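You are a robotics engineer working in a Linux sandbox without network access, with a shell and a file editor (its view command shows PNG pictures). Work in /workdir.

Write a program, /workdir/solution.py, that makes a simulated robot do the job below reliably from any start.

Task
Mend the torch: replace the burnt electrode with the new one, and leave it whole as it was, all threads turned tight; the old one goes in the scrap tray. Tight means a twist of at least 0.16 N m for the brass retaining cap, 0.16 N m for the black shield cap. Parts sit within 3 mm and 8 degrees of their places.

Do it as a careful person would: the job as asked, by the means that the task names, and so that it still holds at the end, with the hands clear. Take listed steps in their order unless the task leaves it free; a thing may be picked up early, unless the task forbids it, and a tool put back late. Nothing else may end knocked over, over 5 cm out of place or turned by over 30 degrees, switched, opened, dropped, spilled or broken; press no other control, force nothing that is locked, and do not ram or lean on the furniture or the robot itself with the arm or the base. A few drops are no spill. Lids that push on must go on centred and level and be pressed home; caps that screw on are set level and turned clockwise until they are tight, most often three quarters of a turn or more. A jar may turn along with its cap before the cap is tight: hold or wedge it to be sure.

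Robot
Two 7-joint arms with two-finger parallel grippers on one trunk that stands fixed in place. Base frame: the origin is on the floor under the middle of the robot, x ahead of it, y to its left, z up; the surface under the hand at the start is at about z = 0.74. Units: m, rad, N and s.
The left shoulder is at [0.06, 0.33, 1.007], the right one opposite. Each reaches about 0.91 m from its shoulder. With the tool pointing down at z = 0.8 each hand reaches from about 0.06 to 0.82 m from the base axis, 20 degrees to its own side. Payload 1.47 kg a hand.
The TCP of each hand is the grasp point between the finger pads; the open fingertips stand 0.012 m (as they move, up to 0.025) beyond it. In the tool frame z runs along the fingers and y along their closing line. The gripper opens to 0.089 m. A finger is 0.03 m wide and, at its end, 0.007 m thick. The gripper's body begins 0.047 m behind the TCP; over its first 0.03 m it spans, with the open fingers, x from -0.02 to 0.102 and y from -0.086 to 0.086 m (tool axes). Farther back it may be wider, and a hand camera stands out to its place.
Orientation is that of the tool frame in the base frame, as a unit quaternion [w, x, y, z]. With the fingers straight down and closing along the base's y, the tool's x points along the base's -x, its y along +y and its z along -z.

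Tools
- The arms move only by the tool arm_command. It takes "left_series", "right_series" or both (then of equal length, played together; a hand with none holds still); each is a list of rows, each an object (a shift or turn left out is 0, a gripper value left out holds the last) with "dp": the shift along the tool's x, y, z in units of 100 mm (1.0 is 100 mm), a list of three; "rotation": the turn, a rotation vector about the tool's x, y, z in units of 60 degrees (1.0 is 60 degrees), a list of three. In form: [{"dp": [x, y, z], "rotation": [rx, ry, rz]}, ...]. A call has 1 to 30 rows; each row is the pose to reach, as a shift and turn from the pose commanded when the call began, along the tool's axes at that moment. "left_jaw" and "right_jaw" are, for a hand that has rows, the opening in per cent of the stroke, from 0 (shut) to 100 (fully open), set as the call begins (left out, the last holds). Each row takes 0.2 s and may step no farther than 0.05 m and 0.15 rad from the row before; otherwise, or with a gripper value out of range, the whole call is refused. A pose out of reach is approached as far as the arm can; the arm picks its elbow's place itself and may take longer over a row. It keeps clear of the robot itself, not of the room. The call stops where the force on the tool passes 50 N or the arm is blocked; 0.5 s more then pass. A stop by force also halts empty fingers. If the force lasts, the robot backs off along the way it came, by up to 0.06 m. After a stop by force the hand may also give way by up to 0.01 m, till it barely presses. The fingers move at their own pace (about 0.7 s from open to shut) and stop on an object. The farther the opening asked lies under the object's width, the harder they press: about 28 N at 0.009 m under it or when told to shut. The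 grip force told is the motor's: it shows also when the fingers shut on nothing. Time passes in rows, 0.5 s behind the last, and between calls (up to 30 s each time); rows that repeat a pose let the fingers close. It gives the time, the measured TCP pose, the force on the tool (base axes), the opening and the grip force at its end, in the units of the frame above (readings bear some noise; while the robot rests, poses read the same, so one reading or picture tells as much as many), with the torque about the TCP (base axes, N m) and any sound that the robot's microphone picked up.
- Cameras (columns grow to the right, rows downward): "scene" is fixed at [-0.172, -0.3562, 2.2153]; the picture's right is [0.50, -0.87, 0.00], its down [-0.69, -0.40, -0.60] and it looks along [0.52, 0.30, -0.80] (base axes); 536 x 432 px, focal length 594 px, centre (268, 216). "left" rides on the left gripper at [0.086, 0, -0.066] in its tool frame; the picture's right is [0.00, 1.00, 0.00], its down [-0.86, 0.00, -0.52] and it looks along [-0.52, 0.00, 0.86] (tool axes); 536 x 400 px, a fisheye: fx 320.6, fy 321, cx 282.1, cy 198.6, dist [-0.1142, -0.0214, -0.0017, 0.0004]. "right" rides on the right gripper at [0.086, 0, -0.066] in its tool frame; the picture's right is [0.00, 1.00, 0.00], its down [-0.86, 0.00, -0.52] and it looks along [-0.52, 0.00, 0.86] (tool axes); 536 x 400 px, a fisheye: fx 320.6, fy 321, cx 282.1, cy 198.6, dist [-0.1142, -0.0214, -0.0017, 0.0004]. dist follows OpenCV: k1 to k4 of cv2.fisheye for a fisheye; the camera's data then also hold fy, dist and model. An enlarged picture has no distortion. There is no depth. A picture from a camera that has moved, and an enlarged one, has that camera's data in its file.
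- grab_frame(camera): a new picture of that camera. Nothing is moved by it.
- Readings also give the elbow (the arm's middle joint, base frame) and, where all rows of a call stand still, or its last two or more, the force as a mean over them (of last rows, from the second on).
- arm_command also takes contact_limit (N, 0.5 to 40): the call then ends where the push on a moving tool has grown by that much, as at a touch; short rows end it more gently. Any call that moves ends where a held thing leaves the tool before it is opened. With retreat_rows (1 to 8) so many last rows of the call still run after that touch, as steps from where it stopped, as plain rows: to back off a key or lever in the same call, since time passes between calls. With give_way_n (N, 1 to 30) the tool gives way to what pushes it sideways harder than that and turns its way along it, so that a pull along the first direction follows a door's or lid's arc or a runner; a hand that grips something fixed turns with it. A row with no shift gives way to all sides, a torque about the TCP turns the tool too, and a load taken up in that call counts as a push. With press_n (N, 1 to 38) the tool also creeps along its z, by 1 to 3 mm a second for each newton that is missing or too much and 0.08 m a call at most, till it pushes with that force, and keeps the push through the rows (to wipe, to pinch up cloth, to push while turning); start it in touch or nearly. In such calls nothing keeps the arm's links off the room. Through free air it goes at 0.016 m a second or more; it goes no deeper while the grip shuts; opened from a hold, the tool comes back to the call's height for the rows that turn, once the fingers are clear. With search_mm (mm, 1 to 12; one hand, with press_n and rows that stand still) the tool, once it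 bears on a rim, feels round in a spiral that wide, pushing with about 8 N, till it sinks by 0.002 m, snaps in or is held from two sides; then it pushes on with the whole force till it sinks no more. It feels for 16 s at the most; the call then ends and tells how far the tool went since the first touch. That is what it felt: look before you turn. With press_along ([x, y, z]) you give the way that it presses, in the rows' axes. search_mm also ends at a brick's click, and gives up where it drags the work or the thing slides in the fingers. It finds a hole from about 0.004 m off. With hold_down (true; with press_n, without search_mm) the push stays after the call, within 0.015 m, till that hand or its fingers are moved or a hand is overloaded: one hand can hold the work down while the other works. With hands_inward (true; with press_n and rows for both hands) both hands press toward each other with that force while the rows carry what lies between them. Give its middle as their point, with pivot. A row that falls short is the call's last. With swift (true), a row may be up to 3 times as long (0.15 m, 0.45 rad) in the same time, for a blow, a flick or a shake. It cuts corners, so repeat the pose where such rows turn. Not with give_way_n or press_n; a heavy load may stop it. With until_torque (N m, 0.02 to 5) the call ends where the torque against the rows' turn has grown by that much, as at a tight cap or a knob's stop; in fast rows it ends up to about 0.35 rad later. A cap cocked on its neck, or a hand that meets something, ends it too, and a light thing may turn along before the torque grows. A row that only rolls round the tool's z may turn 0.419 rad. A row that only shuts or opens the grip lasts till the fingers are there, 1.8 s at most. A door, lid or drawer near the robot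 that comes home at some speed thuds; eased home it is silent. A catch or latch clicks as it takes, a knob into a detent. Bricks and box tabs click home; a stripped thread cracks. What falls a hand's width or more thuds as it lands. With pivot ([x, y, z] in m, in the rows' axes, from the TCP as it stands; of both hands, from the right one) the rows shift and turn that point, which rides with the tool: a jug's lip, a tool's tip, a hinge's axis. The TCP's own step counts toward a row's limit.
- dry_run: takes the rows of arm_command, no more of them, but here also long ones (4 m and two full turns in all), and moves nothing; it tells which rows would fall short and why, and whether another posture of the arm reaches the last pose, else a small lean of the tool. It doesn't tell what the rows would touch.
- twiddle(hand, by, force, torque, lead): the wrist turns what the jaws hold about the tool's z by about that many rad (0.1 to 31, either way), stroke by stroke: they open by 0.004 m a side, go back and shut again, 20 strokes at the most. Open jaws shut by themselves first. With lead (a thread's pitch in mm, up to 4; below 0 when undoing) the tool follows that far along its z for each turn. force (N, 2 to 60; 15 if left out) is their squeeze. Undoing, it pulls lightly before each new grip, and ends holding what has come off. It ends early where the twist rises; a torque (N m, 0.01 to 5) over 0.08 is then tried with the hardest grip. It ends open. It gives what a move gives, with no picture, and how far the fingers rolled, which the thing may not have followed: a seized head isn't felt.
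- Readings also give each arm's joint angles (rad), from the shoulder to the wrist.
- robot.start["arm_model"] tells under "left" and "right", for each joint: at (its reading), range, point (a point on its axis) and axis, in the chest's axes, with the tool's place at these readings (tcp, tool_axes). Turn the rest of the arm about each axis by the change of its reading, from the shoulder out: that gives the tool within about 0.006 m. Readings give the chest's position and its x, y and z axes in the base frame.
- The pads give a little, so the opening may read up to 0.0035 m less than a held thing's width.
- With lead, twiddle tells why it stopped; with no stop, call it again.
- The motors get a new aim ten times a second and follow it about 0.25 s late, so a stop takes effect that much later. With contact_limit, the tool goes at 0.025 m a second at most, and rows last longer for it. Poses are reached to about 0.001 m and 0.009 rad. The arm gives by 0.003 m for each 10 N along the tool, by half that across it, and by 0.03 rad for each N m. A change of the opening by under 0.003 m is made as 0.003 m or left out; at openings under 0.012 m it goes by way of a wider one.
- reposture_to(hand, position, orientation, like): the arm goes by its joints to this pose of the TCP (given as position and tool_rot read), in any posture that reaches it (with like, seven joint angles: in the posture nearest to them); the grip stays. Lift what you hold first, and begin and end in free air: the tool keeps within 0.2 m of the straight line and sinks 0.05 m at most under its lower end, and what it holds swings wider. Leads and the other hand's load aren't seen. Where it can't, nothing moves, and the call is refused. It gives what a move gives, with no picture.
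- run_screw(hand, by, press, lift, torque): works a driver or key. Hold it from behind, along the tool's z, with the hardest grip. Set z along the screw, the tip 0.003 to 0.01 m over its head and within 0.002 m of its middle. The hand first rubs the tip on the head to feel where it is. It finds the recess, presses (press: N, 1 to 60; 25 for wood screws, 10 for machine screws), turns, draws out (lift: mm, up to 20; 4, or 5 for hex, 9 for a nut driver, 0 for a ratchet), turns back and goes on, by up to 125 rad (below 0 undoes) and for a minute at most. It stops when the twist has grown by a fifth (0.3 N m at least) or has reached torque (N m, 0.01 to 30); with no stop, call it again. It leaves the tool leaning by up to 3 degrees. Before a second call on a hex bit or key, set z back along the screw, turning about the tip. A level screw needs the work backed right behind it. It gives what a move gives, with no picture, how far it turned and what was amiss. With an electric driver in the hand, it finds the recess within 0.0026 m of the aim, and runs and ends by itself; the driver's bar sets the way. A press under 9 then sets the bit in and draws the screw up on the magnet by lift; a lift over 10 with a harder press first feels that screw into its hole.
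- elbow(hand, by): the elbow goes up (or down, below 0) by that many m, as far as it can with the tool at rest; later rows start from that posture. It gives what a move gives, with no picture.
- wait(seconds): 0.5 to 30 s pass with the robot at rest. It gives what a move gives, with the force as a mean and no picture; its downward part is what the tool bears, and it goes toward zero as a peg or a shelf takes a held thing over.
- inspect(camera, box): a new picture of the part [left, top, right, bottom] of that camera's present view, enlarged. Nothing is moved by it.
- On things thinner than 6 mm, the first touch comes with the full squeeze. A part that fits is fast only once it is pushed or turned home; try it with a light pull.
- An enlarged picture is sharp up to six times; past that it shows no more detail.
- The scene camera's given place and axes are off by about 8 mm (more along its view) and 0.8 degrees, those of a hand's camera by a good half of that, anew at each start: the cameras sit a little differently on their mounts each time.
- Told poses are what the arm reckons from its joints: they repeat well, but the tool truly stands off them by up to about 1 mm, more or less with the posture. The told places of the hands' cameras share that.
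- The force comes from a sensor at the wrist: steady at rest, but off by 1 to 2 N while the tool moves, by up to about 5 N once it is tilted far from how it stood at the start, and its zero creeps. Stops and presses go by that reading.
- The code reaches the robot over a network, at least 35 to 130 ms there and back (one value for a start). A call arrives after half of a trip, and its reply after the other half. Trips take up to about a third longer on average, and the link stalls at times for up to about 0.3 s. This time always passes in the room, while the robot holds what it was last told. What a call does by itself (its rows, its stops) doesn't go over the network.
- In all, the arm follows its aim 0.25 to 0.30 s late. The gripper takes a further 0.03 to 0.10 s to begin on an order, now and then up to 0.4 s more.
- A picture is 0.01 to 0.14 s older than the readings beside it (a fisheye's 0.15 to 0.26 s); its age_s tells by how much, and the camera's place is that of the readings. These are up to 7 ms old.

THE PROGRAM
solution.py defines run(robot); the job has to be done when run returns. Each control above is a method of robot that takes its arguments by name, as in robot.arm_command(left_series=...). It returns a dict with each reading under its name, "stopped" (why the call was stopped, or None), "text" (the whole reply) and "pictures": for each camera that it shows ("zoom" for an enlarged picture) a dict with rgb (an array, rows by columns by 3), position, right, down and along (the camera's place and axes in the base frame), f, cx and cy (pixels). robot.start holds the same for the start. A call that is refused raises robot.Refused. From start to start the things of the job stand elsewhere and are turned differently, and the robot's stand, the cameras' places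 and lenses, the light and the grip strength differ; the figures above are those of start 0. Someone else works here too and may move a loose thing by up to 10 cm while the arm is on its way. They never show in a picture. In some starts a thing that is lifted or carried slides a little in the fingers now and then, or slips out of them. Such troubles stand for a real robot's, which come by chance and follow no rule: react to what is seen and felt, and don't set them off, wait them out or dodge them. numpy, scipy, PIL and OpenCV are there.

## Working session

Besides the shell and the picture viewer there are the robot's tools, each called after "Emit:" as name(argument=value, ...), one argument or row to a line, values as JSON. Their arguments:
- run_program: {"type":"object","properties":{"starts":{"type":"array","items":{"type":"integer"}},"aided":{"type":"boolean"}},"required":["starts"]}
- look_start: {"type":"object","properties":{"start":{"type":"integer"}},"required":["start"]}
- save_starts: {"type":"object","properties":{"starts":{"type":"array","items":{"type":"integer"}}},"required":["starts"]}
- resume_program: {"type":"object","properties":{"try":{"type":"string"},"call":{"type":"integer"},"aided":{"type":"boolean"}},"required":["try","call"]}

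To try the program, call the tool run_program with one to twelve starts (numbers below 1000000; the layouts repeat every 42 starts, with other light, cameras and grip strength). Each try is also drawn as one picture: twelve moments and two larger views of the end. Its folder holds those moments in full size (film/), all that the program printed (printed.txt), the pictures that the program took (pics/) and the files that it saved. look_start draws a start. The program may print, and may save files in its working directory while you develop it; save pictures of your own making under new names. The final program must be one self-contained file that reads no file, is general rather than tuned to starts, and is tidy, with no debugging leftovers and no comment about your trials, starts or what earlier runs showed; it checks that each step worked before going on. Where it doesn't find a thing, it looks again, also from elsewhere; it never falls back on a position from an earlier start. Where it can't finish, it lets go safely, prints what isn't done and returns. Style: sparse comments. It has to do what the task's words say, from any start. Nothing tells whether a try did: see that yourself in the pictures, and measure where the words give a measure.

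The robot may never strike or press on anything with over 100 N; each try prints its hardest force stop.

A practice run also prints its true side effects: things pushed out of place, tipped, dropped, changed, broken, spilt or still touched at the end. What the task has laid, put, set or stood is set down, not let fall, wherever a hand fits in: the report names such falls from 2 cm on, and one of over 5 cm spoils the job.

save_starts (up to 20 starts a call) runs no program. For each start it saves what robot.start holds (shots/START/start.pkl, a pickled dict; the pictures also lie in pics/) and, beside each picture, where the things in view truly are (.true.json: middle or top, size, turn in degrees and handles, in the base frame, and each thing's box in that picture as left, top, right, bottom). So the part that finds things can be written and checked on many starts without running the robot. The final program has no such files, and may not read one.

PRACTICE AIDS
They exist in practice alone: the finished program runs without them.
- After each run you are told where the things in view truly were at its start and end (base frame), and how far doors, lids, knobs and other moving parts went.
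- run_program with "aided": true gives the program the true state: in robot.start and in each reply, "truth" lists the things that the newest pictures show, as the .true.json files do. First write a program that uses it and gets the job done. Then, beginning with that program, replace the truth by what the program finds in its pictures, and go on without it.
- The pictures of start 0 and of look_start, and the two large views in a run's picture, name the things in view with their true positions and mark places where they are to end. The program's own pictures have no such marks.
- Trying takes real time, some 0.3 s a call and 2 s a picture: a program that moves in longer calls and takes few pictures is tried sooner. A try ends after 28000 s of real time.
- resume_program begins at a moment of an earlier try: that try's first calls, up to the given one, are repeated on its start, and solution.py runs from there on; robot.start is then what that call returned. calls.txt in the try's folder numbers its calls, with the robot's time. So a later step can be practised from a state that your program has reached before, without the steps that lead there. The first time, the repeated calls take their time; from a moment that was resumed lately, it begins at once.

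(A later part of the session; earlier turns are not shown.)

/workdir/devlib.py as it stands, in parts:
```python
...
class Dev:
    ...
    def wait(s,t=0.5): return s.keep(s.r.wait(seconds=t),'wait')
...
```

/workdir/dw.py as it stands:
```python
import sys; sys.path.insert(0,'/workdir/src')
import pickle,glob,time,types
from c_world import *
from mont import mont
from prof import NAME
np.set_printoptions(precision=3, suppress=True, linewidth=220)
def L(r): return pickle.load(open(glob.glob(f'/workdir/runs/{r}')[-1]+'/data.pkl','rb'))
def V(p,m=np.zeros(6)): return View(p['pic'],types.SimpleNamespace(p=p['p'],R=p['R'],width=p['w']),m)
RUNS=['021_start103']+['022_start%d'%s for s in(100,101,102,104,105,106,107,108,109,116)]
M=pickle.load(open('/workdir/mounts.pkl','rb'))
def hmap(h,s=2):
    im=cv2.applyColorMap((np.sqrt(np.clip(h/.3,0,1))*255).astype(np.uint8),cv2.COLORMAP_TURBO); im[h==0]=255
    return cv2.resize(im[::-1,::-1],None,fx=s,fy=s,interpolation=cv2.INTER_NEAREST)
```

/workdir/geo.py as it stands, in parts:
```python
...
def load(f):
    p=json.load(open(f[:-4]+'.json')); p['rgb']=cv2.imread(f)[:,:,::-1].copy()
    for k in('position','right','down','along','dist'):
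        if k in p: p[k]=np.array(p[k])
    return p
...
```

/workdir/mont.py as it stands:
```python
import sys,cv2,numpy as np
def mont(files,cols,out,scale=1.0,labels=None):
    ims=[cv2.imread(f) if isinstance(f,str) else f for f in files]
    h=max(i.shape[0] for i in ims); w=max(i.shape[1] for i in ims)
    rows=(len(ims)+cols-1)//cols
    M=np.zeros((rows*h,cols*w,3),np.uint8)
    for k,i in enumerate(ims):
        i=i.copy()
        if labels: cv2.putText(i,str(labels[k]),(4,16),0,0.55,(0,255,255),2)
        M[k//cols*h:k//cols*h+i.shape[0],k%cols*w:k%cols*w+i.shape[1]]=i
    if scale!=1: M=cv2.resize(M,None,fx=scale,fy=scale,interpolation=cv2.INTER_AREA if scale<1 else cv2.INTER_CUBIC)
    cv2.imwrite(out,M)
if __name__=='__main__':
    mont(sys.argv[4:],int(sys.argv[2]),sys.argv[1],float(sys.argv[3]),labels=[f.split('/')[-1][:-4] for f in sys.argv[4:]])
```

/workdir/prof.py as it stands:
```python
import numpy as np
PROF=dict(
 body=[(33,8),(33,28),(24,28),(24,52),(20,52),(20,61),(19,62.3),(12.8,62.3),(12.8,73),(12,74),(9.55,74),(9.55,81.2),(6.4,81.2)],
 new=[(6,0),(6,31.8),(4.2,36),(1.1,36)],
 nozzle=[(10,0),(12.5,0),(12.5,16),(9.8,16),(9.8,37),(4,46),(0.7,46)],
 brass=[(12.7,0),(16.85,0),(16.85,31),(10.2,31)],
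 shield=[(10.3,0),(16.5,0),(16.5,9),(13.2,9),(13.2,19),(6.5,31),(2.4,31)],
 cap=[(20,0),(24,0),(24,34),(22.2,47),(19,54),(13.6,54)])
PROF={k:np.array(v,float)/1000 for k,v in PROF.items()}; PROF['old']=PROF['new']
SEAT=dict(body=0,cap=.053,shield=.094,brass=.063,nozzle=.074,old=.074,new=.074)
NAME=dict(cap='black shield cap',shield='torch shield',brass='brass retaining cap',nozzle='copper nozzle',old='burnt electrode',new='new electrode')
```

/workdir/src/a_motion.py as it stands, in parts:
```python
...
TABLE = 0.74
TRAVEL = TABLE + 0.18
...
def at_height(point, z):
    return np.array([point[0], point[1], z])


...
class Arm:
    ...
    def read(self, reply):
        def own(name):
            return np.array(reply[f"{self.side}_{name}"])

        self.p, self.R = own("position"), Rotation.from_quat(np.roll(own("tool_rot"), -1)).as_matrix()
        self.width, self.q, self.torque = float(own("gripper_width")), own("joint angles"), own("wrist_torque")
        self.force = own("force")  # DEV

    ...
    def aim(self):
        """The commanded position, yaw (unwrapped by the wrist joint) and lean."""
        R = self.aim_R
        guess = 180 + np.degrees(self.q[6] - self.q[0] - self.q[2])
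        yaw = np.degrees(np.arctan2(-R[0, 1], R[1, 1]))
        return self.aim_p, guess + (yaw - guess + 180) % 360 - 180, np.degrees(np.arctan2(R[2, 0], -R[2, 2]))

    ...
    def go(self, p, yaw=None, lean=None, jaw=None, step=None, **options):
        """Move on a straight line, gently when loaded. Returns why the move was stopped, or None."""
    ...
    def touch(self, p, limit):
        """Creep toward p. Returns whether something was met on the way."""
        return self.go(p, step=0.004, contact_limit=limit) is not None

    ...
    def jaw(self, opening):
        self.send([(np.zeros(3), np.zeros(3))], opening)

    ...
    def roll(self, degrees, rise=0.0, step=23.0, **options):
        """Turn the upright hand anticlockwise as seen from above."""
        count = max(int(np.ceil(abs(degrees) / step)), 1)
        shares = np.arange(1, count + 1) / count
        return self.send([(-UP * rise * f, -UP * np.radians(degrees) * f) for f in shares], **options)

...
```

View /workdir/v/a.png

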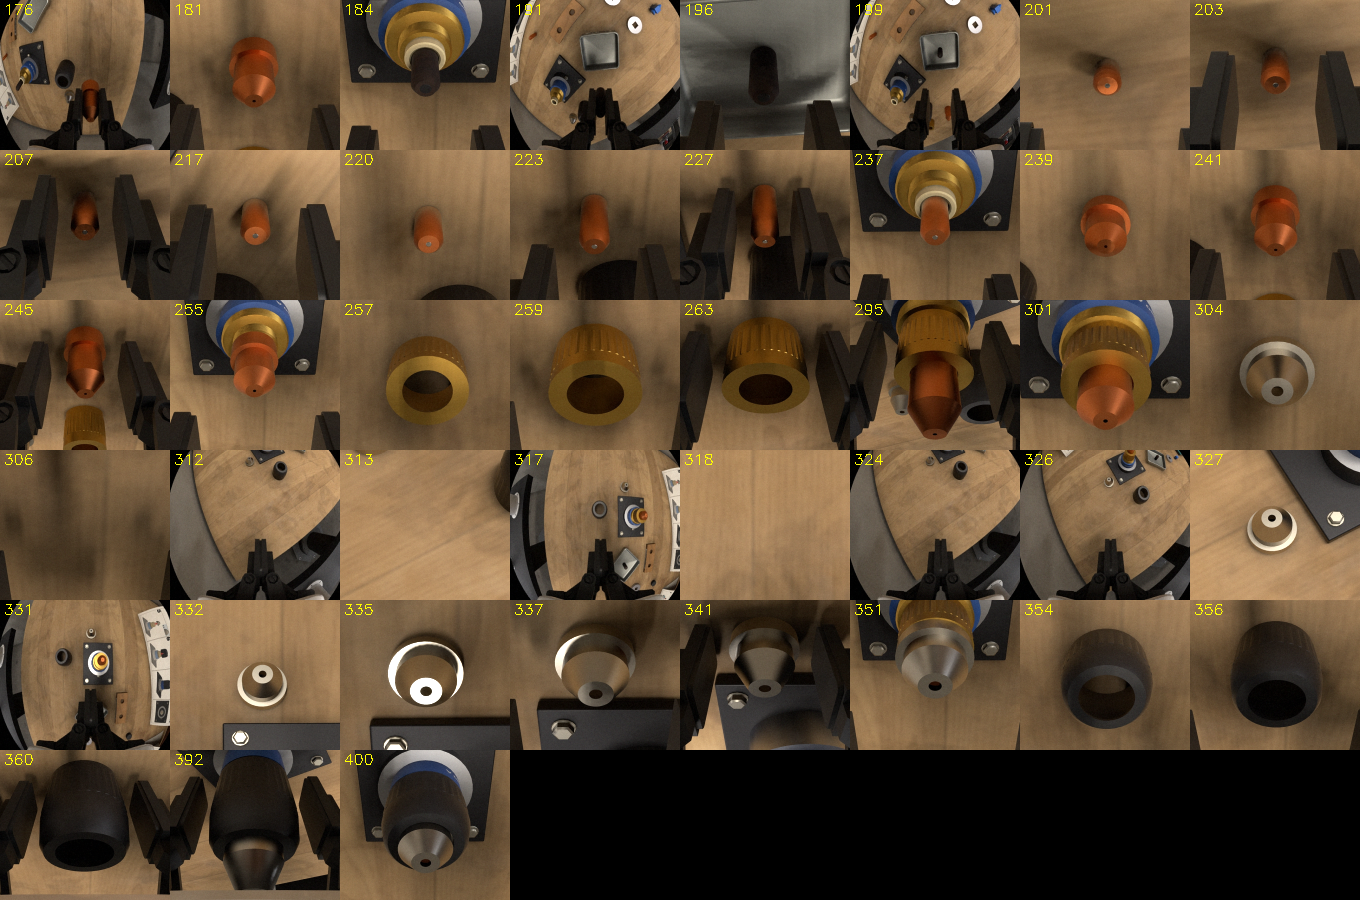

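View /workdir/v/b.png

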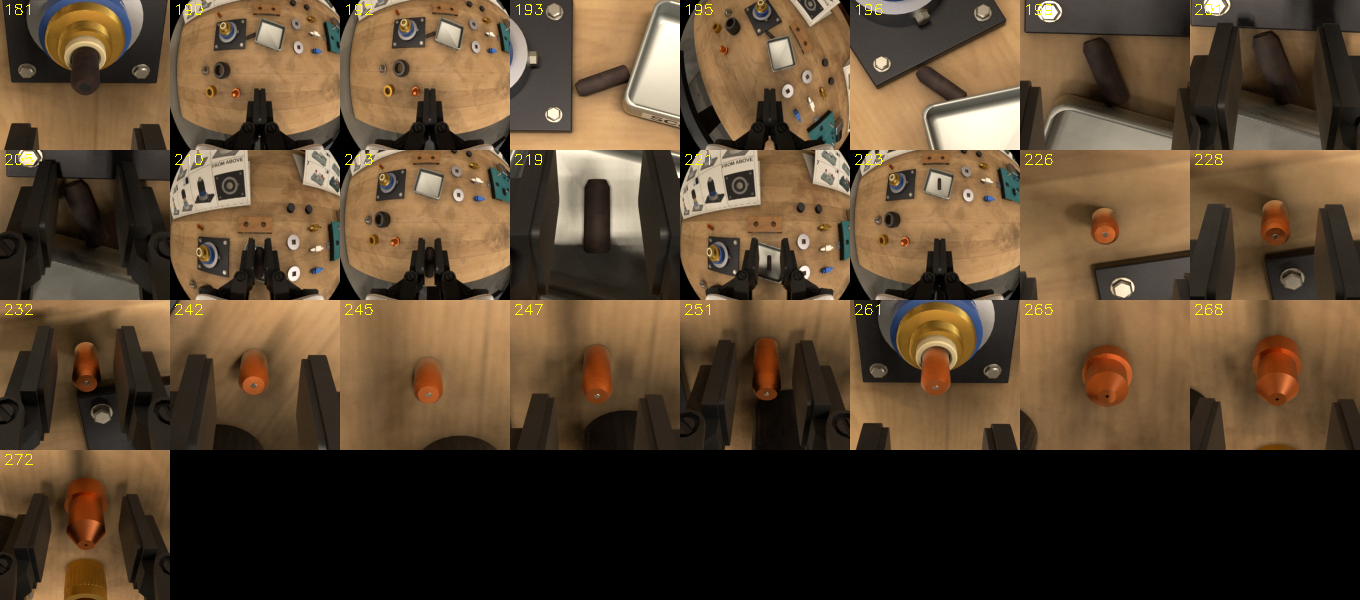

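View /workdir/v/c.png

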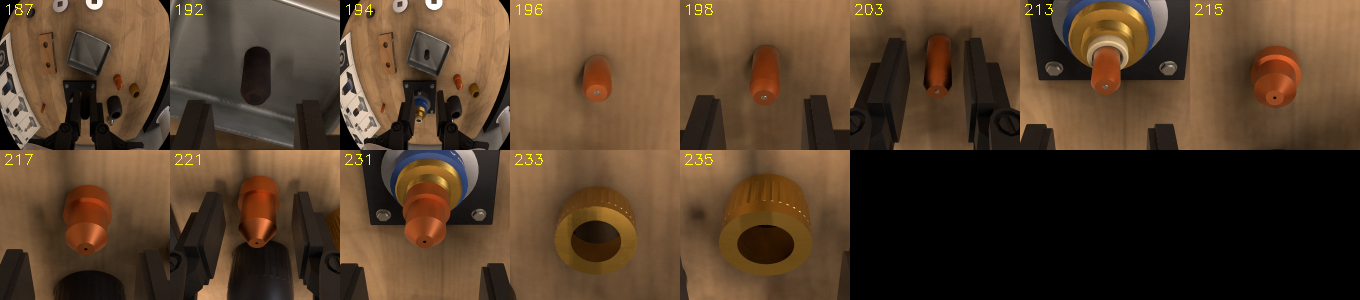

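Emit:
run_program(
  starts=[324,325,326,327,328,329,330,331,332,333,334,335],
)

```text
start 324: the program ran to its end; ended at 641 s after 340 calls; force stops 0; side effects: none; picture: runs/042_start324/film.png
truly, at the start (base frame, m): new electrode middle [0.79, 0.043, 0.758], turned 126.0 degrees; torch shield middle [0.7, 0.26, 0.85], turned -90.0 degrees; black shield cap middle [0.7, 0.26, 0.82], turned -90.0 degrees; plasma scrap top [0.655, 0.106, 0.744], turned -98.0 degrees
truly, at the end (base frame, m): copper nozzle middle [0.7, 0.259, 0.837], turned -90.0 degrees; torch shield middle [0.7, 0.26, 0.85], turned -90.0 degrees; brass retaining cap middle [0.7, 0.26, 0.819], turned 105.0 degrees; black shield cap middle [0.7, 0.26, 0.82], turned 5.0 degrees; burnt electrode middle [0.653, 0.103, 0.762], turned -90.0 degrees; plasma scrap top [0.655, 0.106, 0.744], turned -98.0 degrees; scrap tray middle [0.655, 0.106, 0.752], turned -98.0 degrees; drive roll middle [0.66, 0.012, 0.747], turned -90.0 degrees; drive roll middle [0.74, 0.012, 0.747], turned -90.0 degrees; blue wire guide middle [0.655, -0.074, 0.755], turned -90.0 degrees; white wire guide middle [0.715, -0.07, 0.755], turned -90.0 degrees; brass wire guide middle [0.775, -0.073, 0.755], turned -90.0 degrees; black roll knob middle [0.835, 0.01, 0.749], turned -90.0 degrees
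The brass retaining cap is turned to 0.30 N m.
The black shield cap is turned to 0.27 N m.
The torch is mended.

start 325: the program ran to its end; ended at 673 s after 377 calls; force stops 0; side effects: none; picture: runs/042_start325/film.png
truly, at the start (base frame, m): new electrode middle [0.555, 0.044, 0.758], turned -120.0 degrees; torch shield middle [0.55, 0.16, 0.85], turned -90.0 degrees; black shield cap middle [0.55, 0.16, 0.82], turned -90.0 degrees; plasma scrap top [0.437, 0.127, 0.744], turned -84.0 degrees; drive roll middle [0.51, -0.088, 0.747], turned -90.0 degrees; blue wire guide middle [0.505, -0.174, 0.755], turned -90.0 degrees; scrap tray middle [0.437, 0.127, 0.752], turned -84.0 degrees; white wire guide middle [0.565, -0.17, 0.755], turned -90.0 degrees; drive roll middle [0.59, -0.088, 0.747], turned -90.0 degrees; brass wire guide middle [0.625, -0.173, 0.755], turned -90.0 degrees
truly, at the end (base frame, m): copper nozzle middle [0.55, 0.16, 0.837], turned -84.0 degrees; torch shield middle [0.55, 0.16, 0.85], turned -96.0 degrees; brass retaining cap middle [0.55, 0.16, 0.819], turned 109.0 degrees; black shield cap middle [0.55, 0.16, 0.82], turned 109.0 degrees; burnt electrode middle [0.443, 0.124, 0.762], turned -90.0 degrees; plasma scrap top [0.437, 0.127, 0.744], turned -84.0 degrees; scrap tray middle [0.437, 0.127, 0.752], turned -84.0 degrees; leaflet middle [0.826, 0.164, 0.873], turned -93.0 degrees; pressure arm middle [0.518, -0.582, 0.752], turned -90.0 degrees; drive roll middle [0.59, -0.088, 0.747], turned -90.0 degrees; drive roll middle [0.51, -0.088, 0.747], turned -90.0 degrees; pressure arm middle [0.613, -0.582, 0.752], turned -90.0 degrees; black roll knob middle [0.685, -0.09, 0.749], turned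 -90.0 degrees; white wire guide middle [0.565, -0.17, 0.755], turned -90.0 degrees; blue wire guide middle [0.505, -0.174, 0.755], turned -90.0 degrees; brass wire guide middle [0.625, -0.173, 0.755], turned -90.0 degrees
Looking for it again: the shield slipped out of the fingers.
The brass retaining cap is turned to 0.30 N m.
Looking for it again: the shield slipped out of the fingers.
The black shield cap is turned to 0.27 N m.
The torch is mended.

start 326: the program ran to its end; ended at 596 s after 335 calls; force stops 0; side effects: none; picture: runs/042_start326/film.png
truly, at the start (base frame, m): new electrode middle [0.904, 0.157, 0.758], turned 51.0 degrees; torch shield middle [0.7, 0.26, 0.85], turned -90.0 degrees; black shield cap middle [0.7, 0.26, 0.82], turned -90.0 degrees; plasma scrap top [0.637, 0.139, 0.744], turned -94.0 degrees; blue wire guide middle [0.655, -0.074, 0.755], turned -90.0 degrees; drive roll middle [0.66, 0.012, 0.747], turned -90.0 degrees; scrap tray middle [0.637, 0.139, 0.752], turned -94.0 degrees; white wire guide middle [0.715, -0.07, 0.755], turned -90.0 degrees; drive roll middle [0.74, 0.012, 0.747], turned -90.0 degrees
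truly, at the end (base frame, m): new electrode middle [0.7, 0.26, 0.832], turned 90.0 degrees; copper nozzle middle [0.7, 0.26, 0.837], turned -90.0 degrees; torch shield middle [0.7, 0.26, 0.85], turned -90.0 degrees; brass retaining cap middle [0.7, 0.26, 0.819], turned 109.0 degrees; black shield cap middle [0.7, 0.26, 0.82], turned 105.0 degrees; burnt electrode middle [0.636, 0.136, 0.762], turned -90.0 degrees; plasma scrap top [0.637, 0.139, 0.744], turned -94.0 degrees; scrap tray middle [0.637, 0.139, 0.752], turned -94.0 degrees; drive roll middle [0.66, 0.012, 0.747], turned -90.0 degrees; drive roll middle [0.74, 0.012, 0.747], turned -90.0 degrees; blue wire guide middle [0.655, -0.074, 0.755], turned -90.0 degrees; white wire guide middle [0.715, -0.07, 0.755], turned -90.0 degrees; brass wire guide middle [0.775, -0.073, 0.755], turned -90.0 degrees; pressure arm middle [0.668, -0.482, 0.752], turned -90.0 degrees; black roll knob middle [0.835, 0.01, 0.749], turned -90.0 degrees
The brass retaining cap is turned to 0.30 N m.
The black shield cap is turned to 0.29 N m.
The torch is mended.

start 327: the program ran to its end; ended at 535 s after 307 calls; force stops 0; side effects: none; picture: runs/042_start327/film.png
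truly, at the start (base frame, m): new electrode middle [0.694, 0.193, 0.758], turned 88.0 degrees; torch shield middle [0.6, 0.21, 0.85], turned -90.0 degrees; black shield cap middle [0.6, 0.21, 0.82], turned -90.0 degrees; plasma scrap top [0.519, 0.066, 0.744], turned -95.0 degrees; scrap tray middle [0.519, 0.066, 0.752], turned -95.0 degrees; drive roll middle [0.56, -0.038, 0.747], turned -90.0 degrees; blue wire guide middle [0.555, -0.124, 0.755], turned -90.0 degrees; white wire guide middle [0.615, -0.12, 0.755], turned -90.0 degrees; drive roll middle [0.64, -0.038, 0.747], turned -90.0 degrees; brass wire guide middle [0.675, -0.123, 0.755], turned -90.0 degrees; black roll knob middle [0.735, -0.04, 0.749], turned -90.0 degrees; black roll knob middle [0.735, -0.11, 0.749], turned -90.0 degrees
truly, at the end (base frame, m): new electrode middle [0.6, 0.21, 0.832], turned 88.0 degrees; copper nozzle middle [0.6, 0.21, 0.837], turned -90.0 degrees; torch shield middle [0.6, 0.21, 0.85], turned -90.0 degrees; brass retaining cap middle [0.6, 0.21, 0.819], turned 107.0 degrees; black shield cap middle [0.6, 0.21, 0.82], turned 107.0 degrees; burnt electrode middle [0.52, 0.067, 0.762], turned -90.0 degrees; plasma scrap top [0.519, 0.066, 0.744], turned -95.0 degrees; scrap tray middle [0.519, 0.066, 0.752], turned -95.0 degrees; pressure arm middle [0.568, -0.532, 0.752], turned -90.0 degrees; drive roll middle [0.56, -0.038, 0.747], turned -90.0 degrees; drive roll middle [0.64, -0.038, 0.747], turned -90.0 degrees; pressure arm middle [0.663, -0.532, 0.752], turned -90.0 degrees; black roll knob middle [0.735, -0.04, 0.749], turned -90.0 degrees; blue wire guide middle [0.555, -0.124, 0.755], turned -90.0 degrees; white wire guide middle [0.615, -0.12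, 0.755], turned -90.0 degrees; brass wire guide middle [0.675, -0.123, 0.755], turned -90.0 degrees
The brass retaining cap is turned to 0.31 N m.
The black shield cap is turned to 0.29 N m.
The torch is mended.

start 328: the program ran to its end; ended at 524 s after 308 calls; force stops 0; side effects: none; picture: runs/042_start328/film.png
truly, at the start (base frame, m): new electrode middle [0.449, 0.108, 0.758], turned -142.0 degrees; torch shield middle [0.55, 0.16, 0.85], turned -90.0 degrees; black shield cap middle [0.55, 0.16, 0.82], turned -90.0 degrees; plasma scrap top [0.686, 0.118, 0.744], turned -21.0 degrees; drive roll middle [0.51, -0.088, 0.747], turned -90.0 degrees; blue wire guide middle [0.505, -0.174, 0.755], turned -90.0 degrees; white wire guide middle [0.565, -0.17, 0.755], turned -90.0 degrees; drive roll middle [0.59, -0.088, 0.747], turned -90.0 degrees; brass wire guide middle [0.625, -0.173, 0.755], turned -90.0 degrees
truly, at the end (base frame, m): new electrode middle [0.55, 0.16, 0.832], turned -142.0 degrees; copper nozzle middle [0.55, 0.16, 0.837], turned -90.0 degrees; torch shield middle [0.55, 0.16, 0.85], turned -90.0 degrees; brass retaining cap middle [0.55, 0.16, 0.819], turned 108.0 degrees; black shield cap middle [0.55, 0.16, 0.82], turned 107.0 degrees; burnt electrode middle [0.683, 0.116, 0.762], turned -90.0 degrees; plasma scrap top [0.686, 0.118, 0.744], turned -21.0 degrees; scrap tray middle [0.686, 0.118, 0.752], turned -21.0 degrees; pressure arm middle [0.518, -0.582, 0.752], turned -90.0 degrees; leaflet middle [0.866, 0.171, 0.873], turned -92.0 degrees; drive roll middle [0.59, -0.088, 0.747], turned -90.0 degrees; drive roll middle [0.51, -0.088, 0.747], turned -90.0 degrees; black roll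 knob middle [0.685, -0.09, 0.749], turned -90.0 degrees; pressure arm middle [0.613, -0.582, 0.752], turned -90.0 degrees; white wire guide middle [0.565, -0.17, 0.755], turned -90.0 degrees; blue wire guide middle [0.505, -0.174, 0.755], turned -90.0 degrees
The brass retaining cap is turned to 0.30 N m.
The black shield cap is turned to 0.28 N m.
The torch is mended.

start 329: the program ran to its end; ended at 562 s after 312 calls; force stops 0; side effects: none; picture: runs/042_start329/film.png
truly, at the start (base frame, m): new electrode middle [0.63, 0.252, 0.758], turned -160.0 degrees; torch shield middle [0.65, 0.16, 0.85], turned -90.0 degrees; black shield cap middle [0.65, 0.16, 0.82], turned -90.0 degrees; plasma scrap top [0.582, 0.044, 0.744], turned 176.0 degrees; blue wire guide middle [0.605, -0.174, 0.755], turned -90.0 degrees; drive roll middle [0.61, -0.088, 0.747], turned -90.0 degrees; scrap tray middle [0.582, 0.044, 0.752], turned 176.0 degrees
truly, at the end (base frame, m): copper nozzle middle [0.651, 0.16, 0.837], turned -89.0 degrees; torch shield middle [0.65, 0.16, 0.85], turned -84.0 degrees; brass retaining cap middle [0.65, 0.16, 0.819], turned 107.0 degrees; black shield cap middle [0.65, 0.16, 0.82], turned 95.0 degrees; burnt electrode middle [0.582, 0.036, 0.762], turned -90.0 degrees; plasma scrap top [0.582, 0.044, 0.744], turned 176.0 degrees; scrap tray middle [0.582, 0.044, 0.752], turned 176.0 degrees; drive roll middle [0.61, -0.088, 0.747], turned -90.0 degrees; drive roll middle [0.69, -0.088, 0.747], turned -90.0 degrees; leaflet middle [0.922, 0.179, 0.873], turned -95.0 degrees; blue wire guide middle [0.605, -0.174, 0.755], turned -90.0 degrees; pressure arm middle [0.618, -0.582, 0.752], turned -90.0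 degrees; black roll knob middle [0.785, -0.09, 0.749], turned -90.0 degrees; white wire guide middle [0.665, -0.17, 0.755], turned -90.0 degrees
The brass retaining cap is turned to 0.31 N m.
The black shield cap is turned to 0.27 N m.
The torch is mended.

start 330: the program ran to its end; ended at 664 s after 364 calls; force stops 0; side effects: none; picture: runs/042_start330/film.png
truly, at the start (base frame, m): new electrode middle [0.695, 0.013, 0.758], turned 158.0 degrees; torch shield middle [0.65, 0.21, 0.85], turned -90.0 degrees; black shield cap middle [0.65, 0.21, 0.82], turned -90.0 degrees; plasma scrap top [0.522, 0.115, 0.744], turned -99.0 degrees; blue wire guide middle [0.605, -0.124, 0.755], turned -90.0 degrees; drive roll middle [0.61, -0.038, 0.747], turned -90.0 degrees; scrap tray middle [0.522, 0.115, 0.752], turned -99.0 degrees; white wire guide middle [0.665, -0.12, 0.755], turned -90.0 degrees; drive roll middle [0.69, -0.038, 0.747], turned -90.0 degrees
truly, at the end (base frame, m): copper nozzle middle [0.65, 0.21, 0.837], turned -89.0 degrees; torch shield middle [0.65, 0.21, 0.85], turned -86.0 degrees; brass retaining cap middle [0.65, 0.21, 0.819], turned 107.0 degrees; black shield cap middle [0.65, 0.21, 0.82], turned 123.0 degrees; burnt electrode middle [0.522, 0.113, 0.762], turned -90.0 degrees; plasma scrap top [0.522, 0.115, 0.744], turned -99.0 degrees; scrap tray middle [0.522, 0.115, 0.752], turned -99.0 degrees; drive roll middle [0.61, -0.038, 0.747], turned -90.0 degrees; drive roll middle [0.69, -0.038, 0.747], turned -90.0 degrees; pressure arm middle [0.618, -0.532, 0.752], turned -90.0 degrees; white wire guide middle [0.665, -0.12, 0.755], turned -90.0 degrees; black roll knob middle [0.785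, -0.04, 0.749], turned -90.0 degrees; brass wire guide middle [0.725, -0.123, 0.755], turned -90.0 degrees; leaflet middle [0.936, 0.156, 0.873], turned -97.0 degrees; pressure arm middle [0.713, -0.532, 0.752], turned -90.0 degrees
The brass retaining cap is turned to 0.31 N m.
The black shield cap is turned to 0.27 N m.
The torch is mended.

start 331: the program ran to its end; ended at 529 s after 309 calls; force stops 0; side effects: none; picture: runs/042_start331/film.png
truly, at the start (base frame, m): new electrode middle [0.683, 0.121, 0.758], turned 38.0 degrees; torch shield middle [0.7, 0.21, 0.85], turned -90.0 degrees; black shield cap middle [0.7, 0.21, 0.82], turned -90.0 degrees; plasma scrap top [0.587, 0.135, 0.744], turned -106.0 degrees
truly, at the end (base frame, m): new electrode middle [0.7, 0.21, 0.832], turned 38.0 degrees; copper nozzle middle [0.7, 0.21, 0.837], turned -90.0 degrees; torch shield middle [0.7, 0.21, 0.85], turned -91.0 degrees; brass retaining cap middle [0.7, 0.21, 0.819], turned 106.0 degrees; black shield cap middle [0.7, 0.21, 0.82], turned 104.0 degrees; burnt electrode middle [0.589, 0.134, 0.762], turned -30.0 degrees; plasma scrap top [0.587, 0.135, 0.744], turned -106.0 degrees; scrap tray middle [0.587, 0.135, 0.752], turned -106.0 degrees; drive roll middle [0.66, -0.038, 0.747], turned -90.0 degrees; drive roll middle [0.74, -0.038, 0.747], turned -90.0 degrees; blue wire guide middle [0.655, -0.124, 0.755], turned -90.0 degrees; white wire guide middle [0.715, -0.12, 0.755], turned -90.0 degrees
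The brass retaining cap is turned to 0.30 N m.
The black shield cap is turned to 0.29 N m.
The torch is mended.

start 332: the program ran to its end; ended at 627 s after 355 calls; force stops 0; side effects: none; picture: runs/042_start332/film.png
truly, at the start (base frame, m): new electrode middle [0.815, 0.128, 0.758], turned 153.0 degrees; torch shield middle [0.7, 0.16, 0.85], turned -90.0 degrees; black shield cap middle [0.7, 0.16, 0.82], turned -90.0 degrees; plasma scrap top [0.658, 0.021, 0.744], turned 7.0 degrees
truly, at the end (base frame, m): copper nozzle middle [0.701, 0.16, 0.837], turned -89.0 degrees; torch shield middle [0.7, 0.16, 0.85], turned -90.0 degrees; brass retaining cap middle [0.7, 0.16, 0.819], turned 106.0 degrees; black shield cap middle [0.7, 0.16, 0.82], turned 30.0 degrees; burnt electrode middle [0.657, 0.02, 0.762], turned -90.0 degrees; plasma scrap top [0.658, 0.021, 0.744], turned 7.0 degrees; scrap tray middle [0.658, 0.021, 0.752], turned 7.0 degrees; drive roll middle [0.66, -0.088, 0.747], turned -90.0 degrees; drive roll middle [0.74, -0.088, 0.747], turned -90.0 degrees; blue wire guide middle [0.655, -0.174, 0.755], turned -90.0 degrees
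The brass retaining cap is turned to 0.31 N m.
Looking for it again: the black shield cap slipped out of the fingers.
The black shield cap is turned to 0.28 N m.
The torch is mended.

start 333: the program ran to its end; ended at 550 s after 310 calls; force stops 0; side effects: none; picture: runs/042_start333/film.png
truly, at the start (base frame, m): new electrode middle [0.682, 0.058, 0.758], turned -119.0 degrees; torch shield middle [0.65, 0.16, 0.85], turned -90.0 degrees; black shield cap middle [0.65, 0.16, 0.82], turned -90.0 degrees; plasma scrap top [0.571, 0.063, 0.744], turned 136.0 degrees; scrap tray middle [0.571, 0.063, 0.752], turned 136.0 degrees; drive roll middle [0.61, -0.088, 0.747], turned -90.0 degrees
truly, at the end (base frame, m): new electrode middle [0.65, 0.16, 0.832], turned -119.0 degrees; copper nozzle middle [0.65, 0.16, 0.837], turned -90.0 degrees; torch shield middle [0.65, 0.16, 0.85], turned -90.0 degrees; brass retaining cap middle [0.65, 0.16, 0.819], turned 108.0 degrees; black shield cap middle [0.65, 0.16, 0.82], turned 111.0 degrees; burnt electrode middle [0.574, 0.064, 0.762], turned -105.0 degrees; plasma scrap top [0.571, 0.063, 0.744], turned 136.0 degrees; scrap tray middle [0.571, 0.063, 0.752], turned 136.0 degrees; drive roll middle [0.61, -0.088, 0.747], turned -90.0 degrees; drive roll middle [0.69, -0.088, 0.747], turned -90.0 degrees; blue wire guide middle [0.605, -0.174, 0.755], turned -90.0 degrees; pressure arm middle [0.618, -0.582, 0.752], turned -90.0 degrees; black roll knob middle [0.785, -0.09, 0.749], turned -90.0 degrees; white wire guide middle [0.665, -0.17, 0.755], turned -90.0 degrees
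The brass retaining cap is turned to 0.28 N m.
The black shield cap is turned to 0.27 N m.
The torch is mended.

start 334: the program ran to its end; ended at 539 s after 311 calls; force stops 0; side effects: none; picture: runs/042_start334/film.png
truly, at the start (base frame, m): new electrode middle [0.662, 0.171, 0.758], turned -179.0 degrees; torch shield middle [0.55, 0.16, 0.85], turned -90.0 degrees; black shield cap middle [0.55, 0.16, 0.82], turned -90.0 degrees; plasma scrap top [0.467, 0.013, 0.744], turned -115.0 degrees; scrap tray middle [0.467, 0.013, 0.752], turned -115.0 degrees; drive roll middle [0.51, -0.088, 0.747], turned -90.0 degrees; blue wire guide middle [0.505, -0.174, 0.755], turned -90.0 degrees; drive roll middle [0.59, -0.088, 0.747], turned -90.0 degrees; white wire guide middle [0.565, -0.17, 0.755], turned -90.0 degrees; brass wire guide middle [0.625, -0.173, 0.755], turned -90.0 degrees; black roll knob middle [0.685, -0.09, 0.749], turned -90.0 degrees; black roll knob middle [0.685, -0.16, 0.749], turned -90.0 degrees
truly, at the end (base frame, m): new electrode middle [0.55, 0.159, 0.832], turned -179.0 degrees; copper nozzle middle [0.55, 0.16, 0.837], turned -90.0 degrees; torch shield middle [0.55, 0.16, 0.85], turned -90.0 degrees; brass retaining cap middle [0.55, 0.16, 0.819], turned 110.0 degrees; black shield cap middle [0.55, 0.16, 0.82], turned 106.0 degrees; burnt electrode middle [0.471, 0.016, 0.762], turned -45.0 degrees; plasma scrap top [0.467, 0.013, 0.744], turned -115.0 degrees; pressure arm middle [0.518, -0.582, 0.752], turned -90.0 degrees; scrap tray middle [0.467, 0.013, 0.752], turned -115.0 degrees; pressure arm middle [0.613, -0.582, 0.752], turned -90.0 degrees; leaflet middle [0.861, 0.172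, 0.873], turned -91.0 degrees; drive roll middle [0.59, -0.088, 0.747], turned -90.0 degrees; drive roll middle [0.51, -0.088, 0.747], turned -90.0 degrees; black roll knob middle [0.685, -0.09, 0.749], turned -90.0 degrees; white wire guide middle [0.565, -0.17, 0.755], turned -90.0 degrees; blue wire guide middle [0.505, -0.174, 0.755], turned -90.0 degrees
The brass retaining cap is turned to 0.27 N m.
The black shield cap is turned to 0.28 N m.
The torch is mended.

start 335: the program ran to its end; ended at 552 s after 311 calls; force stops 0; side effects: none; picture: runs/042_start335/film.png
truly, at the start (base frame, m): new electrode middle [0.624, 0.115, 0.758], turned 145.0 degrees; torch shield middle [0.6, 0.26, 0.85], turned -90.0 degrees; black shield cap middle [0.6, 0.26, 0.82], turned -90.0 degrees; plasma scrap top [0.474, 0.215, 0.744], turned -64.0 degrees; blue wire guide middle [0.555, -0.074, 0.755], turned -90.0 degrees; drive roll middle [0.56, 0.012, 0.747], turned -90.0 degrees; white wire guide middle [0.615, -0.07, 0.755], turned -90.0 degrees; drive roll middle [0.64, 0.012, 0.747], turned -90.0 degrees; scrap tray middle [0.474, 0.215, 0.752], turned -64.0 degrees; brass wire guide middle [0.675, -0.073, 0.755], turned -90.0 degrees
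truly, at the end (base frame, m): new electrode middle [0.6, 0.26, 0.832], turned 145.0 degrees; copper nozzle middle [0.6, 0.26, 0.837], turned -90.0 degrees; torch shield middle [0.601, 0.26, 0.85], turned -90.0 degrees; brass retaining cap middle [0.6, 0.26, 0.819], turned 107.0 degrees; black shield cap middle [0.6, 0.26, 0.82], turned 92.0 degrees; burnt electrode middle [0.476, 0.212, 0.762], turned -135.0 degrees; plasma scrap top [0.474, 0.215, 0.744], turned -64.0 degrees; scrap tray middle [0.474, 0.215, 0.752], turned -64.0 degrees; drive roll middle [0.56, 0.012, 0.747], turned -90.0 degrees; drive roll middle [0.64, 0.012, 0.747], turned -90.0 degrees; pressure arm middle [0.568, -0.482, 0.752], turned -90.0 degrees; blue wire guide middle [0.555, -0.074, 0.755], turned -90.0 degrees; white wire guide middle [0.615, -0.07, 0.755], turned -90.0 degrees; black roll knob middle [0.735, 0.01, 0.749], turned -90.0 degrees; brass wire guide middle [0.675, -0.073, 0.755], turned -90.0 degrees; black roll knob middle [0.735, -0.06, 0.749], turned -90.0 degrees
The brass retaining cap is turned to 0.27 N m.
The black shield cap is turned to 0.30 N m.
The torch is mended.
```

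```bash
cd /workdir; cat tight.py; for s in 324 332 333; do echo == $s; tail -62 runs/042_start$s/calls.txt | awk '{printf "%s:%s:%s ", $1,$2,substr($4,1,3)}'; echo; ls runs/042_start$s/pics | grep png | tail -8 | tr '\n' ' '; echo; done; grep -l "black shield cap" runs/*/printed.txt | wc -l
```

```text
from dw import *
import d_job,a_motion
for m in (d_job,a_motion): m.SAY=lambda *a:0
st=pickle.load(open('shots/0/start.pkl','rb'))
def job_for(r):
    D=L(r); job=d_job.Job(types.SimpleNamespace(start=st)); t=Table.__new__(Table); t.__dict__.update(D['table']); job.eyes.table=t; job.arm.wall=t.wall
    job.eyes.body.foot=t.torch; return job
if __name__=='__main__':
  for r,mid,ax in (('029_start42',[0.5857,0.0883,0.7456],[-0.7806,0.6247,0]),('029_start44',[.683,.139,.746],None)):
    job=job_for(r); p=job.eyes.old
    if ax is None: print([l for l in L(r)['say'] if 'found burnt' in l]); ax=[np.cos(np.radians(-35)),np.sin(np.radians(-35)),0]
    p.axis=np.array(ax); p.foot=np.array(mid)-p.axis*.018
    st_,op=zip(*job.ways_to_pick(p)); poses=[job.grasp(p,p.foot,p.axis,*s) for s in st_]
    rooms=job.eyes.table.rooms(poses,op,job.eyes.others(p))
    print(r,[(s,round(o,3),int(x),job.arm.posture_for((at_height(q[0],TRAVEL),*q[1:]),q) is not None) for s,o,x,q in zip(st_,op,rooms,poses) if x>=0])
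== 324
279:516.3:arm 280:517.6:arm 281:517.8:ins 282:520.0:arm 283:520.2:ins 284:523.5:arm 285:523.6:gra 286:523.8:ins 287:526.0:rep 288:530.5:arm 289:532.6:arm 290:532.7:gra 291:532.9:ins 292:546.5:arm 293:546.7:ins 294:548.3:arm 295:548.4:ins 296:549.9:arm 297:553.8:arm 298:555.1:arm 299:555.2:ins 300:556.6:arm 301:558.5:arm 302:561.1:arm 303:565.3:arm 304:570.4:arm 305:571.6:arm 306:572.7:arm 307:575.4:arm 308:576.7:arm 309:578.5:arm 310:584.0:arm 311:585.1:arm 312:588.6:arm 313:589.9:arm 314:591.6:arm 315:597.9:arm 316:599.4:arm 317:602.9:arm 318:604.2:arm 319:605.9:arm 320:611.4:arm 321:612.9:arm 322:616.5:arm 323:617.8:arm 324:619.5:arm 325:622.6:arm 326:624.0:arm 327:624.9:arm 328:626.2:arm 329:626.3:ins 330:628.3:arm 331:629.1:arm 332:630.1:arm 333:631.0:arm 334:631.9:arm 335:633.0:arm 336:634.7:arm 337:637.4:arm 338:637.7:ins 339:639.4:rep 340:640.6:arm 
329_zoom.png 333_left.png 334_zoom.png 336_zoom.png 338_zoom.png 343_zoom.png 375_zoom.png 384_zoom.png 
== 332
294:509.3:rep 295:510.6:arm 296:510.6:gra 297:513.0:rep 298:515.1:arm 299:517.0:rep 300:518.3:arm 301:518.4:gra 302:518.5:ins 303:520.5:rep 304:523.4:arm 305:525.4:arm 306:525.5:gra 307:525.6:ins 308:540.9:arm 309:540.9:ins 310:542.5:arm 311:542.5:ins 312:543.9:arm 313:547.7:arm 314:549.0:arm 315:549.0:ins 316:550.4:arm 317:552.0:arm 318:554.6:arm 319:556.9:arm 320:561.9:arm 321:563.1:arm 322:564.1:arm 323:566.8:arm 324:568.2:arm 325:570.0:arm 326:574.7:arm 327:576.1:arm 328:579.5:arm 329:580.8:arm 330:582.6:arm 331:587.2:arm 332:588.6:arm 333:592.1:arm 334:593.3:arm 335:595.1:arm 336:599.7:arm 337:601.2:arm 338:604.6:arm 339:605.8:arm 340:607.6:arm 341:610.8:arm 342:611.8:arm 343:612.6:arm 344:613.9:arm 345:614.0:ins 346:615.8:arm 347:616.7:arm 348:617.5:arm 349:618.3:arm 350:619.3:arm 351:621.0:arm 352:623.7:arm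 353:623.7:ins 354:625.5:rep 355:626.7:arm 
344_zoom.png 349_left.png 350_zoom.png 352_zoom.png 354_zoom.png 358_zoom.png 390_zoom.png 399_zoom.png 
== 333
249:440.1:ins 250:441.5:arm 251:444.6:arm 252:445.8:arm 253:445.9:ins 254:447.3:arm 255:448.7:arm 256:451.3:arm 257:454.0:arm 258:458.2:arm 259:459.2:arm 260:460.7:arm 261:461.9:arm 262:462.0:ins 263:464.1:arm 264:464.2:ins 265:465.8:arm 266:465.9:ins 267:467.3:arm 268:471.2:arm 269:472.4:arm 270:472.5:ins 271:473.9:arm 272:475.7:arm 273:478.5:arm 274:480.8:arm 275:485.9:arm 276:487.1:arm 277:488.1:arm 278:490.8:arm 279:492.1:arm 280:493.7:arm 281:498.3:arm 282:499.4:arm 283:502.9:arm 284:504.1:arm 285:505.7:arm 286:510.4:arm 287:511.8:arm 288:515.3:arm 289:516.5:arm 290:518.4:arm 291:523.0:arm 292:524.5:arm 293:528.0:arm 294:529.2:arm 295:530.8:arm 296:534.0:arm 297:535.0:arm 298:535.9:arm 299:537.1:arm 300:537.2:ins 301:538.9:arm 302:539.8:arm 303:540.6:arm 304:541.5:arm 305:542.6:arm 306:544.2:arm 307:546.9:arm 308:547.0:ins 309:548.4:rep 310:549.6:arm 
289_zoom.png 293_zoom.png 303_zoom.png 305_zoom.png 307_zoom.png 311_zoom.png 343_zoom.png 352_zoom.png 
174
```

```bash
cd /workdir; cmp solution.py final_v1.py && python - <<'E'
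import pickle
src=open('src/a_motion.py').read()
src='\n'.join(l for l in src.split('\n') if not l.endswith('# DEV'))
src+='''

def run(robot):
    arm=Arm.__new__(Arm); arm.robot,arm.side,arm.load=robot,"left",None
    r=robot.grab_frame(camera="left"); r2=robot.wait(seconds=0.5); arm.read(r2)
    arm.aim_p,arm.aim_R,arm.doubt=arm.p.copy(),arm.R.copy(),1.0
    cap=[t for t in r["truth"] if t["name"]=="black shield cap"][0]
    c=np.array(cap["middle"]); print(c, arm.aim())
    arm.go(at_height(c,TRAVEL),90,0,jaw=0.063); arm.go(at_height(c,TRAVEL),150,0)
    arm.touch(at_height(c,TABLE+0.086),6); arm.go(at_height(c,TABLE+0.086))
    idle=arm.torque[2]; arm.jaw(0); out=[]
    for _ in range(6):
        arm.roll(-1); out.append(round(arm.torque[2]-idle,3))
        if out[-1]>0.24: break
    print("clockwise, 1 degree a step",out); out=[]
    for _ in range(22):
        arm.roll(2); out.append(round(arm.torque[2]-idle,3))
    print("anticlockwise, 2 degrees a step",[float(x) for x in out])
'''
open('solution.py','w').write(src)
E
```

```text
(no output)
```

Emit:
resume_program(
  try="042_start324",
  call=340,
  aided=true,
)

```text
start 324: the program crashed; ended at 642 s after 2 calls; force stops 0; side effects: none; picture: runs/043_start324/film.png
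truly, at the start (base frame, m): new electrode middle [0.79, 0.043, 0.758], turned 126.0 degrees; torch shield middle [0.7, 0.26, 0.85], turned -90.0 degrees; black shield cap middle [0.7, 0.26, 0.82], turned -90.0 degrees; plasma scrap top [0.655, 0.106, 0.744], turned -98.0 degrees
truly, at the end (base frame, m): torch shield middle [0.7, 0.26, 0.85], turned -90.0 degrees; black shield cap middle [0.7, 0.26, 0.82], turned 5.0 degrees; burnt electrode middle [0.653, 0.103, 0.762], turned -90.0 degrees; plasma scrap top [0.655, 0.106, 0.744], turned -98.0 degrees; scrap tray middle [0.655, 0.106, 0.752], turned -98.0 degrees; drive roll middle [0.66, 0.012, 0.747], turned -90.0 degrees; drive roll middle [0.74, 0.012, 0.747], turned -90.0 degrees; blue wire guide middle [0.655, -0.074, 0.755], turned -90.0 degrees; white wire guide middle [0.715, -0.07, 0.755], turned -90.0 degrees; brass wire guide middle [0.775, -0.073, 0.755], turned -90.0 degrees; black roll knob middle [0.835, 0.01, 0.749], turned -90.0 degrees
Traceback (most recent call last):
  File "solution.py", line 262, in run
    c=np.array(cap["middle"]); print(c, arm.aim())
               ~~~^^^^^^^^^^
KeyError: 'middle'
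```

```bash
cd /workdir; python - <<'E'
import json,glob
d=json.load(open(glob.glob('shots/0/pics/*scene.true.json')[0]))
d=d if isinstance(d,list) else list(d.values())[0]
e=[x for x in d if x['name']=='black shield cap'][0]; print(e)
key=[k for k,v in e.items() if isinstance(v,list) and len(v)==3 and abs(v[2]-0.82)<0.002][0]
s=open('solution.py').read().replace('cap["middle"]',f'cap["{key}"]'); open('solution.py','w').write(s); print(key)
E
```

```text
Traceback (most recent call last):
  File "<stdin>", line 4, in <module>
TypeError: 'float' object is not iterable
```

Emit:
resume_program(
  try="042_start324",
  call=340,
  aided=true,
)

```text
start 324: the program crashed; ended at 642 s after 2 calls; force stops 0; side effects: none; picture: runs/044_start324/film.png
truly, at the start (base frame, m): new electrode middle [0.79, 0.043, 0.758], turned 126.0 degrees; torch shield middle [0.7, 0.26, 0.85], turned -90.0 degrees; black shield cap middle [0.7, 0.26, 0.82], turned -90.0 degrees; plasma scrap top [0.655, 0.106, 0.744], turned -98.0 degrees
truly, at the end (base frame, m): torch shield middle [0.7, 0.26, 0.85], turned -90.0 degrees; black shield cap middle [0.7, 0.26, 0.82], turned 5.0 degrees; burnt electrode middle [0.653, 0.103, 0.762], turned -90.0 degrees; plasma scrap top [0.655, 0.106, 0.744], turned -98.0 degrees; scrap tray middle [0.655, 0.106, 0.752], turned -98.0 degrees; drive roll middle [0.66, 0.012, 0.747], turned -90.0 degrees; drive roll middle [0.74, 0.012, 0.747], turned -90.0 degrees; blue wire guide middle [0.655, -0.074, 0.755], turned -90.0 degrees; white wire guide middle [0.715, -0.07, 0.755], turned -90.0 degrees; brass wire guide middle [0.775, -0.073, 0.755], turned -90.0 degrees; black roll knob middle [0.835, 0.01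, 0.749], turned -90.0 degrees
Traceback (most recent call last):
  File "solution.py", line 262, in run
    c=np.array(cap["middle"]); print(c, arm.aim())
               ~~~^^^^^^^^^^
KeyError: 'middle'
```

Emit:
resume_program(
  try="042_start332",
  call=355,
  aided=true,
)

```text
start 332: the program crashed; ended at 628 s after 2 calls; force stops 0; side effects: none; picture: runs/045_start332/film.png
truly, at the start (base frame, m): new electrode middle [0.815, 0.128, 0.758], turned 153.0 degrees; torch shield middle [0.7, 0.16, 0.85], turned -90.0 degrees; black shield cap middle [0.7, 0.16, 0.82], turned -90.0 degrees; plasma scrap top [0.658, 0.021, 0.744], turned 7.0 degrees
truly, at the end (base frame, m): torch shield middle [0.7, 0.16, 0.85], turned -90.0 degrees; black shield cap middle [0.7, 0.16, 0.82], turned 30.0 degrees; burnt electrode middle [0.657, 0.02, 0.762], turned -90.0 degrees; plasma scrap top [0.658, 0.021, 0.744], turned 7.0 degrees; scrap tray middle [0.658, 0.021, 0.752], turned 7.0 degrees; drive roll middle [0.66, -0.088, 0.747], turned -90.0 degrees; drive roll middle [0.74, -0.088, 0.747], turned -90.0 degrees; blue wire guide middle [0.655, -0.174, 0.755], turned -90.0 degrees
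Traceback (most recent call last):
  File "solution.py", line 262, in run
    c=np.array(cap["middle"]); print(c, arm.aim())
               ~~~^^^^^^^^^^
KeyError: 'middle'
```

Emit:
resume_program(
  try="042_start333",
  call=310,
  aided=true,
)

```text
start 333: the program crashed; ended at 551 s after 2 calls; force stops 0; side effects: none; picture: runs/046_start333/film.png
truly, at the start (base frame, m): new electrode middle [0.682, 0.058, 0.758], turned -119.0 degrees; torch shield middle [0.65, 0.16, 0.85], turned -90.0 degrees; black shield cap middle [0.65, 0.16, 0.82], turned -90.0 degrees; plasma scrap top [0.571, 0.063, 0.744], turned 136.0 degrees; scrap tray middle [0.571, 0.063, 0.752], turned 136.0 degrees; drive roll middle [0.61, -0.088, 0.747], turned -90.0 degrees
truly, at the end (base frame, m): torch shield middle [0.65, 0.16, 0.85], turned -90.0 degrees; black shield cap middle [0.65, 0.16, 0.82], turned 111.0 degrees; burnt electrode middle [0.574, 0.064, 0.762], turned -105.0 degrees; plasma scrap top [0.571, 0.063, 0.744], turned 136.0 degrees; scrap tray middle [0.571, 0.063, 0.752], turned 136.0 degrees; drive roll middle [0.61, -0.088, 0.747], turned -90.0 degrees; drive roll middle [0.69, -0.088, 0.747], turned -90.0 degrees; blue wire guide middle [0.605, -0.174, 0.755], turned -90.0 degrees; pressure arm middle [0.618, -0.582, 0.752], turned -90.0 degrees; black roll knob middle [0.785, -0.09, 0.749], turned -90.0 degrees; white wire guide middle [0.665, -0.17, 0.755], turned -90.0 degrees
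Traceback (most recent call last):
  File "solution.py", line 262, in run
    c=np.array(cap["middle"]); print(c, arm.aim())
               ~~~^^^^^^^^^^
KeyError: 'middle'
```

```bash
cd /workdir; python - <<'E'
import json,glob
d=json.load(open(glob.glob('shots/0/pics/*scene.true.json')[0]))
print(str(d)[:700])
E
grep -n "truth" inj_*.py dw.py dv.py aided.py | head -8
```

```text
{'time_s': 0.0, 'things': [{'name': 'new electrode', 'centre': [0.69, -0.012, 0.758], 'size': [0.012, 0.012, 0.036], 'yaw': -116.0, 'tilt': 0, 'foot_top_z': [0.74, 0.776]}, {'name': 'torch shield', 'centre': [0.65, 0.16, 0.85], 'size': [0.033, 0.033, 0.031], 'yaw': -90.0, 'tilt': 0, 'foot_top_z': [0.834, 0.865], 'box': [251, 232, 261, 241]}, {'name': 'black shield cap', 'centre': [0.65, 0.16, 0.82], 'size': [0.048, 0.048, 0.054], 'yaw': -90.0, 'tilt': 0, 'foot_top_z': [0.793, 0.847], 'box': [248, 232, 265, 255]}, {'name': 'plasma scrap', 'top': [0.608, 0.027, 0.744], 'size': [0.084, 0.074], 'yaw': -74.0}, {'name': 'scrap tray', 'centre': [0.608, 0.027, 0.752], 'size': [0.09, 0.08, 0.025], 'y
inj_data.py:6:    _PIC(arm,view,r); TRUTH.update(REC['pics'][-1]['truth'])
inj_data.py:37:        d['truth']=t; d['end']=len(REC['pics']); REC['drops'].append(d)
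inj_drop.py:3:_go=Arm.go; _S=dict(seen=set(),rng=None,truth={})
inj_drop.py:6:    _PIC(arm,view,r); _S['truth'].update(REC['pics'][-1]['truth'])
inj_drop.py:11:        t=_S['truth'].get({'shield':'torch shield','nozzle':'copper nozzle'}.get(a[1],a[1])); T=REC['job'].eyes.table.torch
inj_lift.py:3:_go=Arm.go; _S=dict(seen=set(),rng=None,truth={})
inj_lift.py:6:    _PIC(arm,view,r); _S['truth'].update(REC['pics'][-1]['truth'])
inj_lift.py:11:        t=_S['truth'].get({'shield':'torch shield','nozzle':'copper nozzle'}.get(a[1],a[1])); T=REC['job'].eyes.table.torch
```

```bash
cd /workdir; sed -i 's/cap\["middle"\]/cap["centre"]/' solution.py; grep -n 'cap\[' solution.py
```

```text
262:    c=np.array(cap["centre"]); print(c, arm.aim())
```

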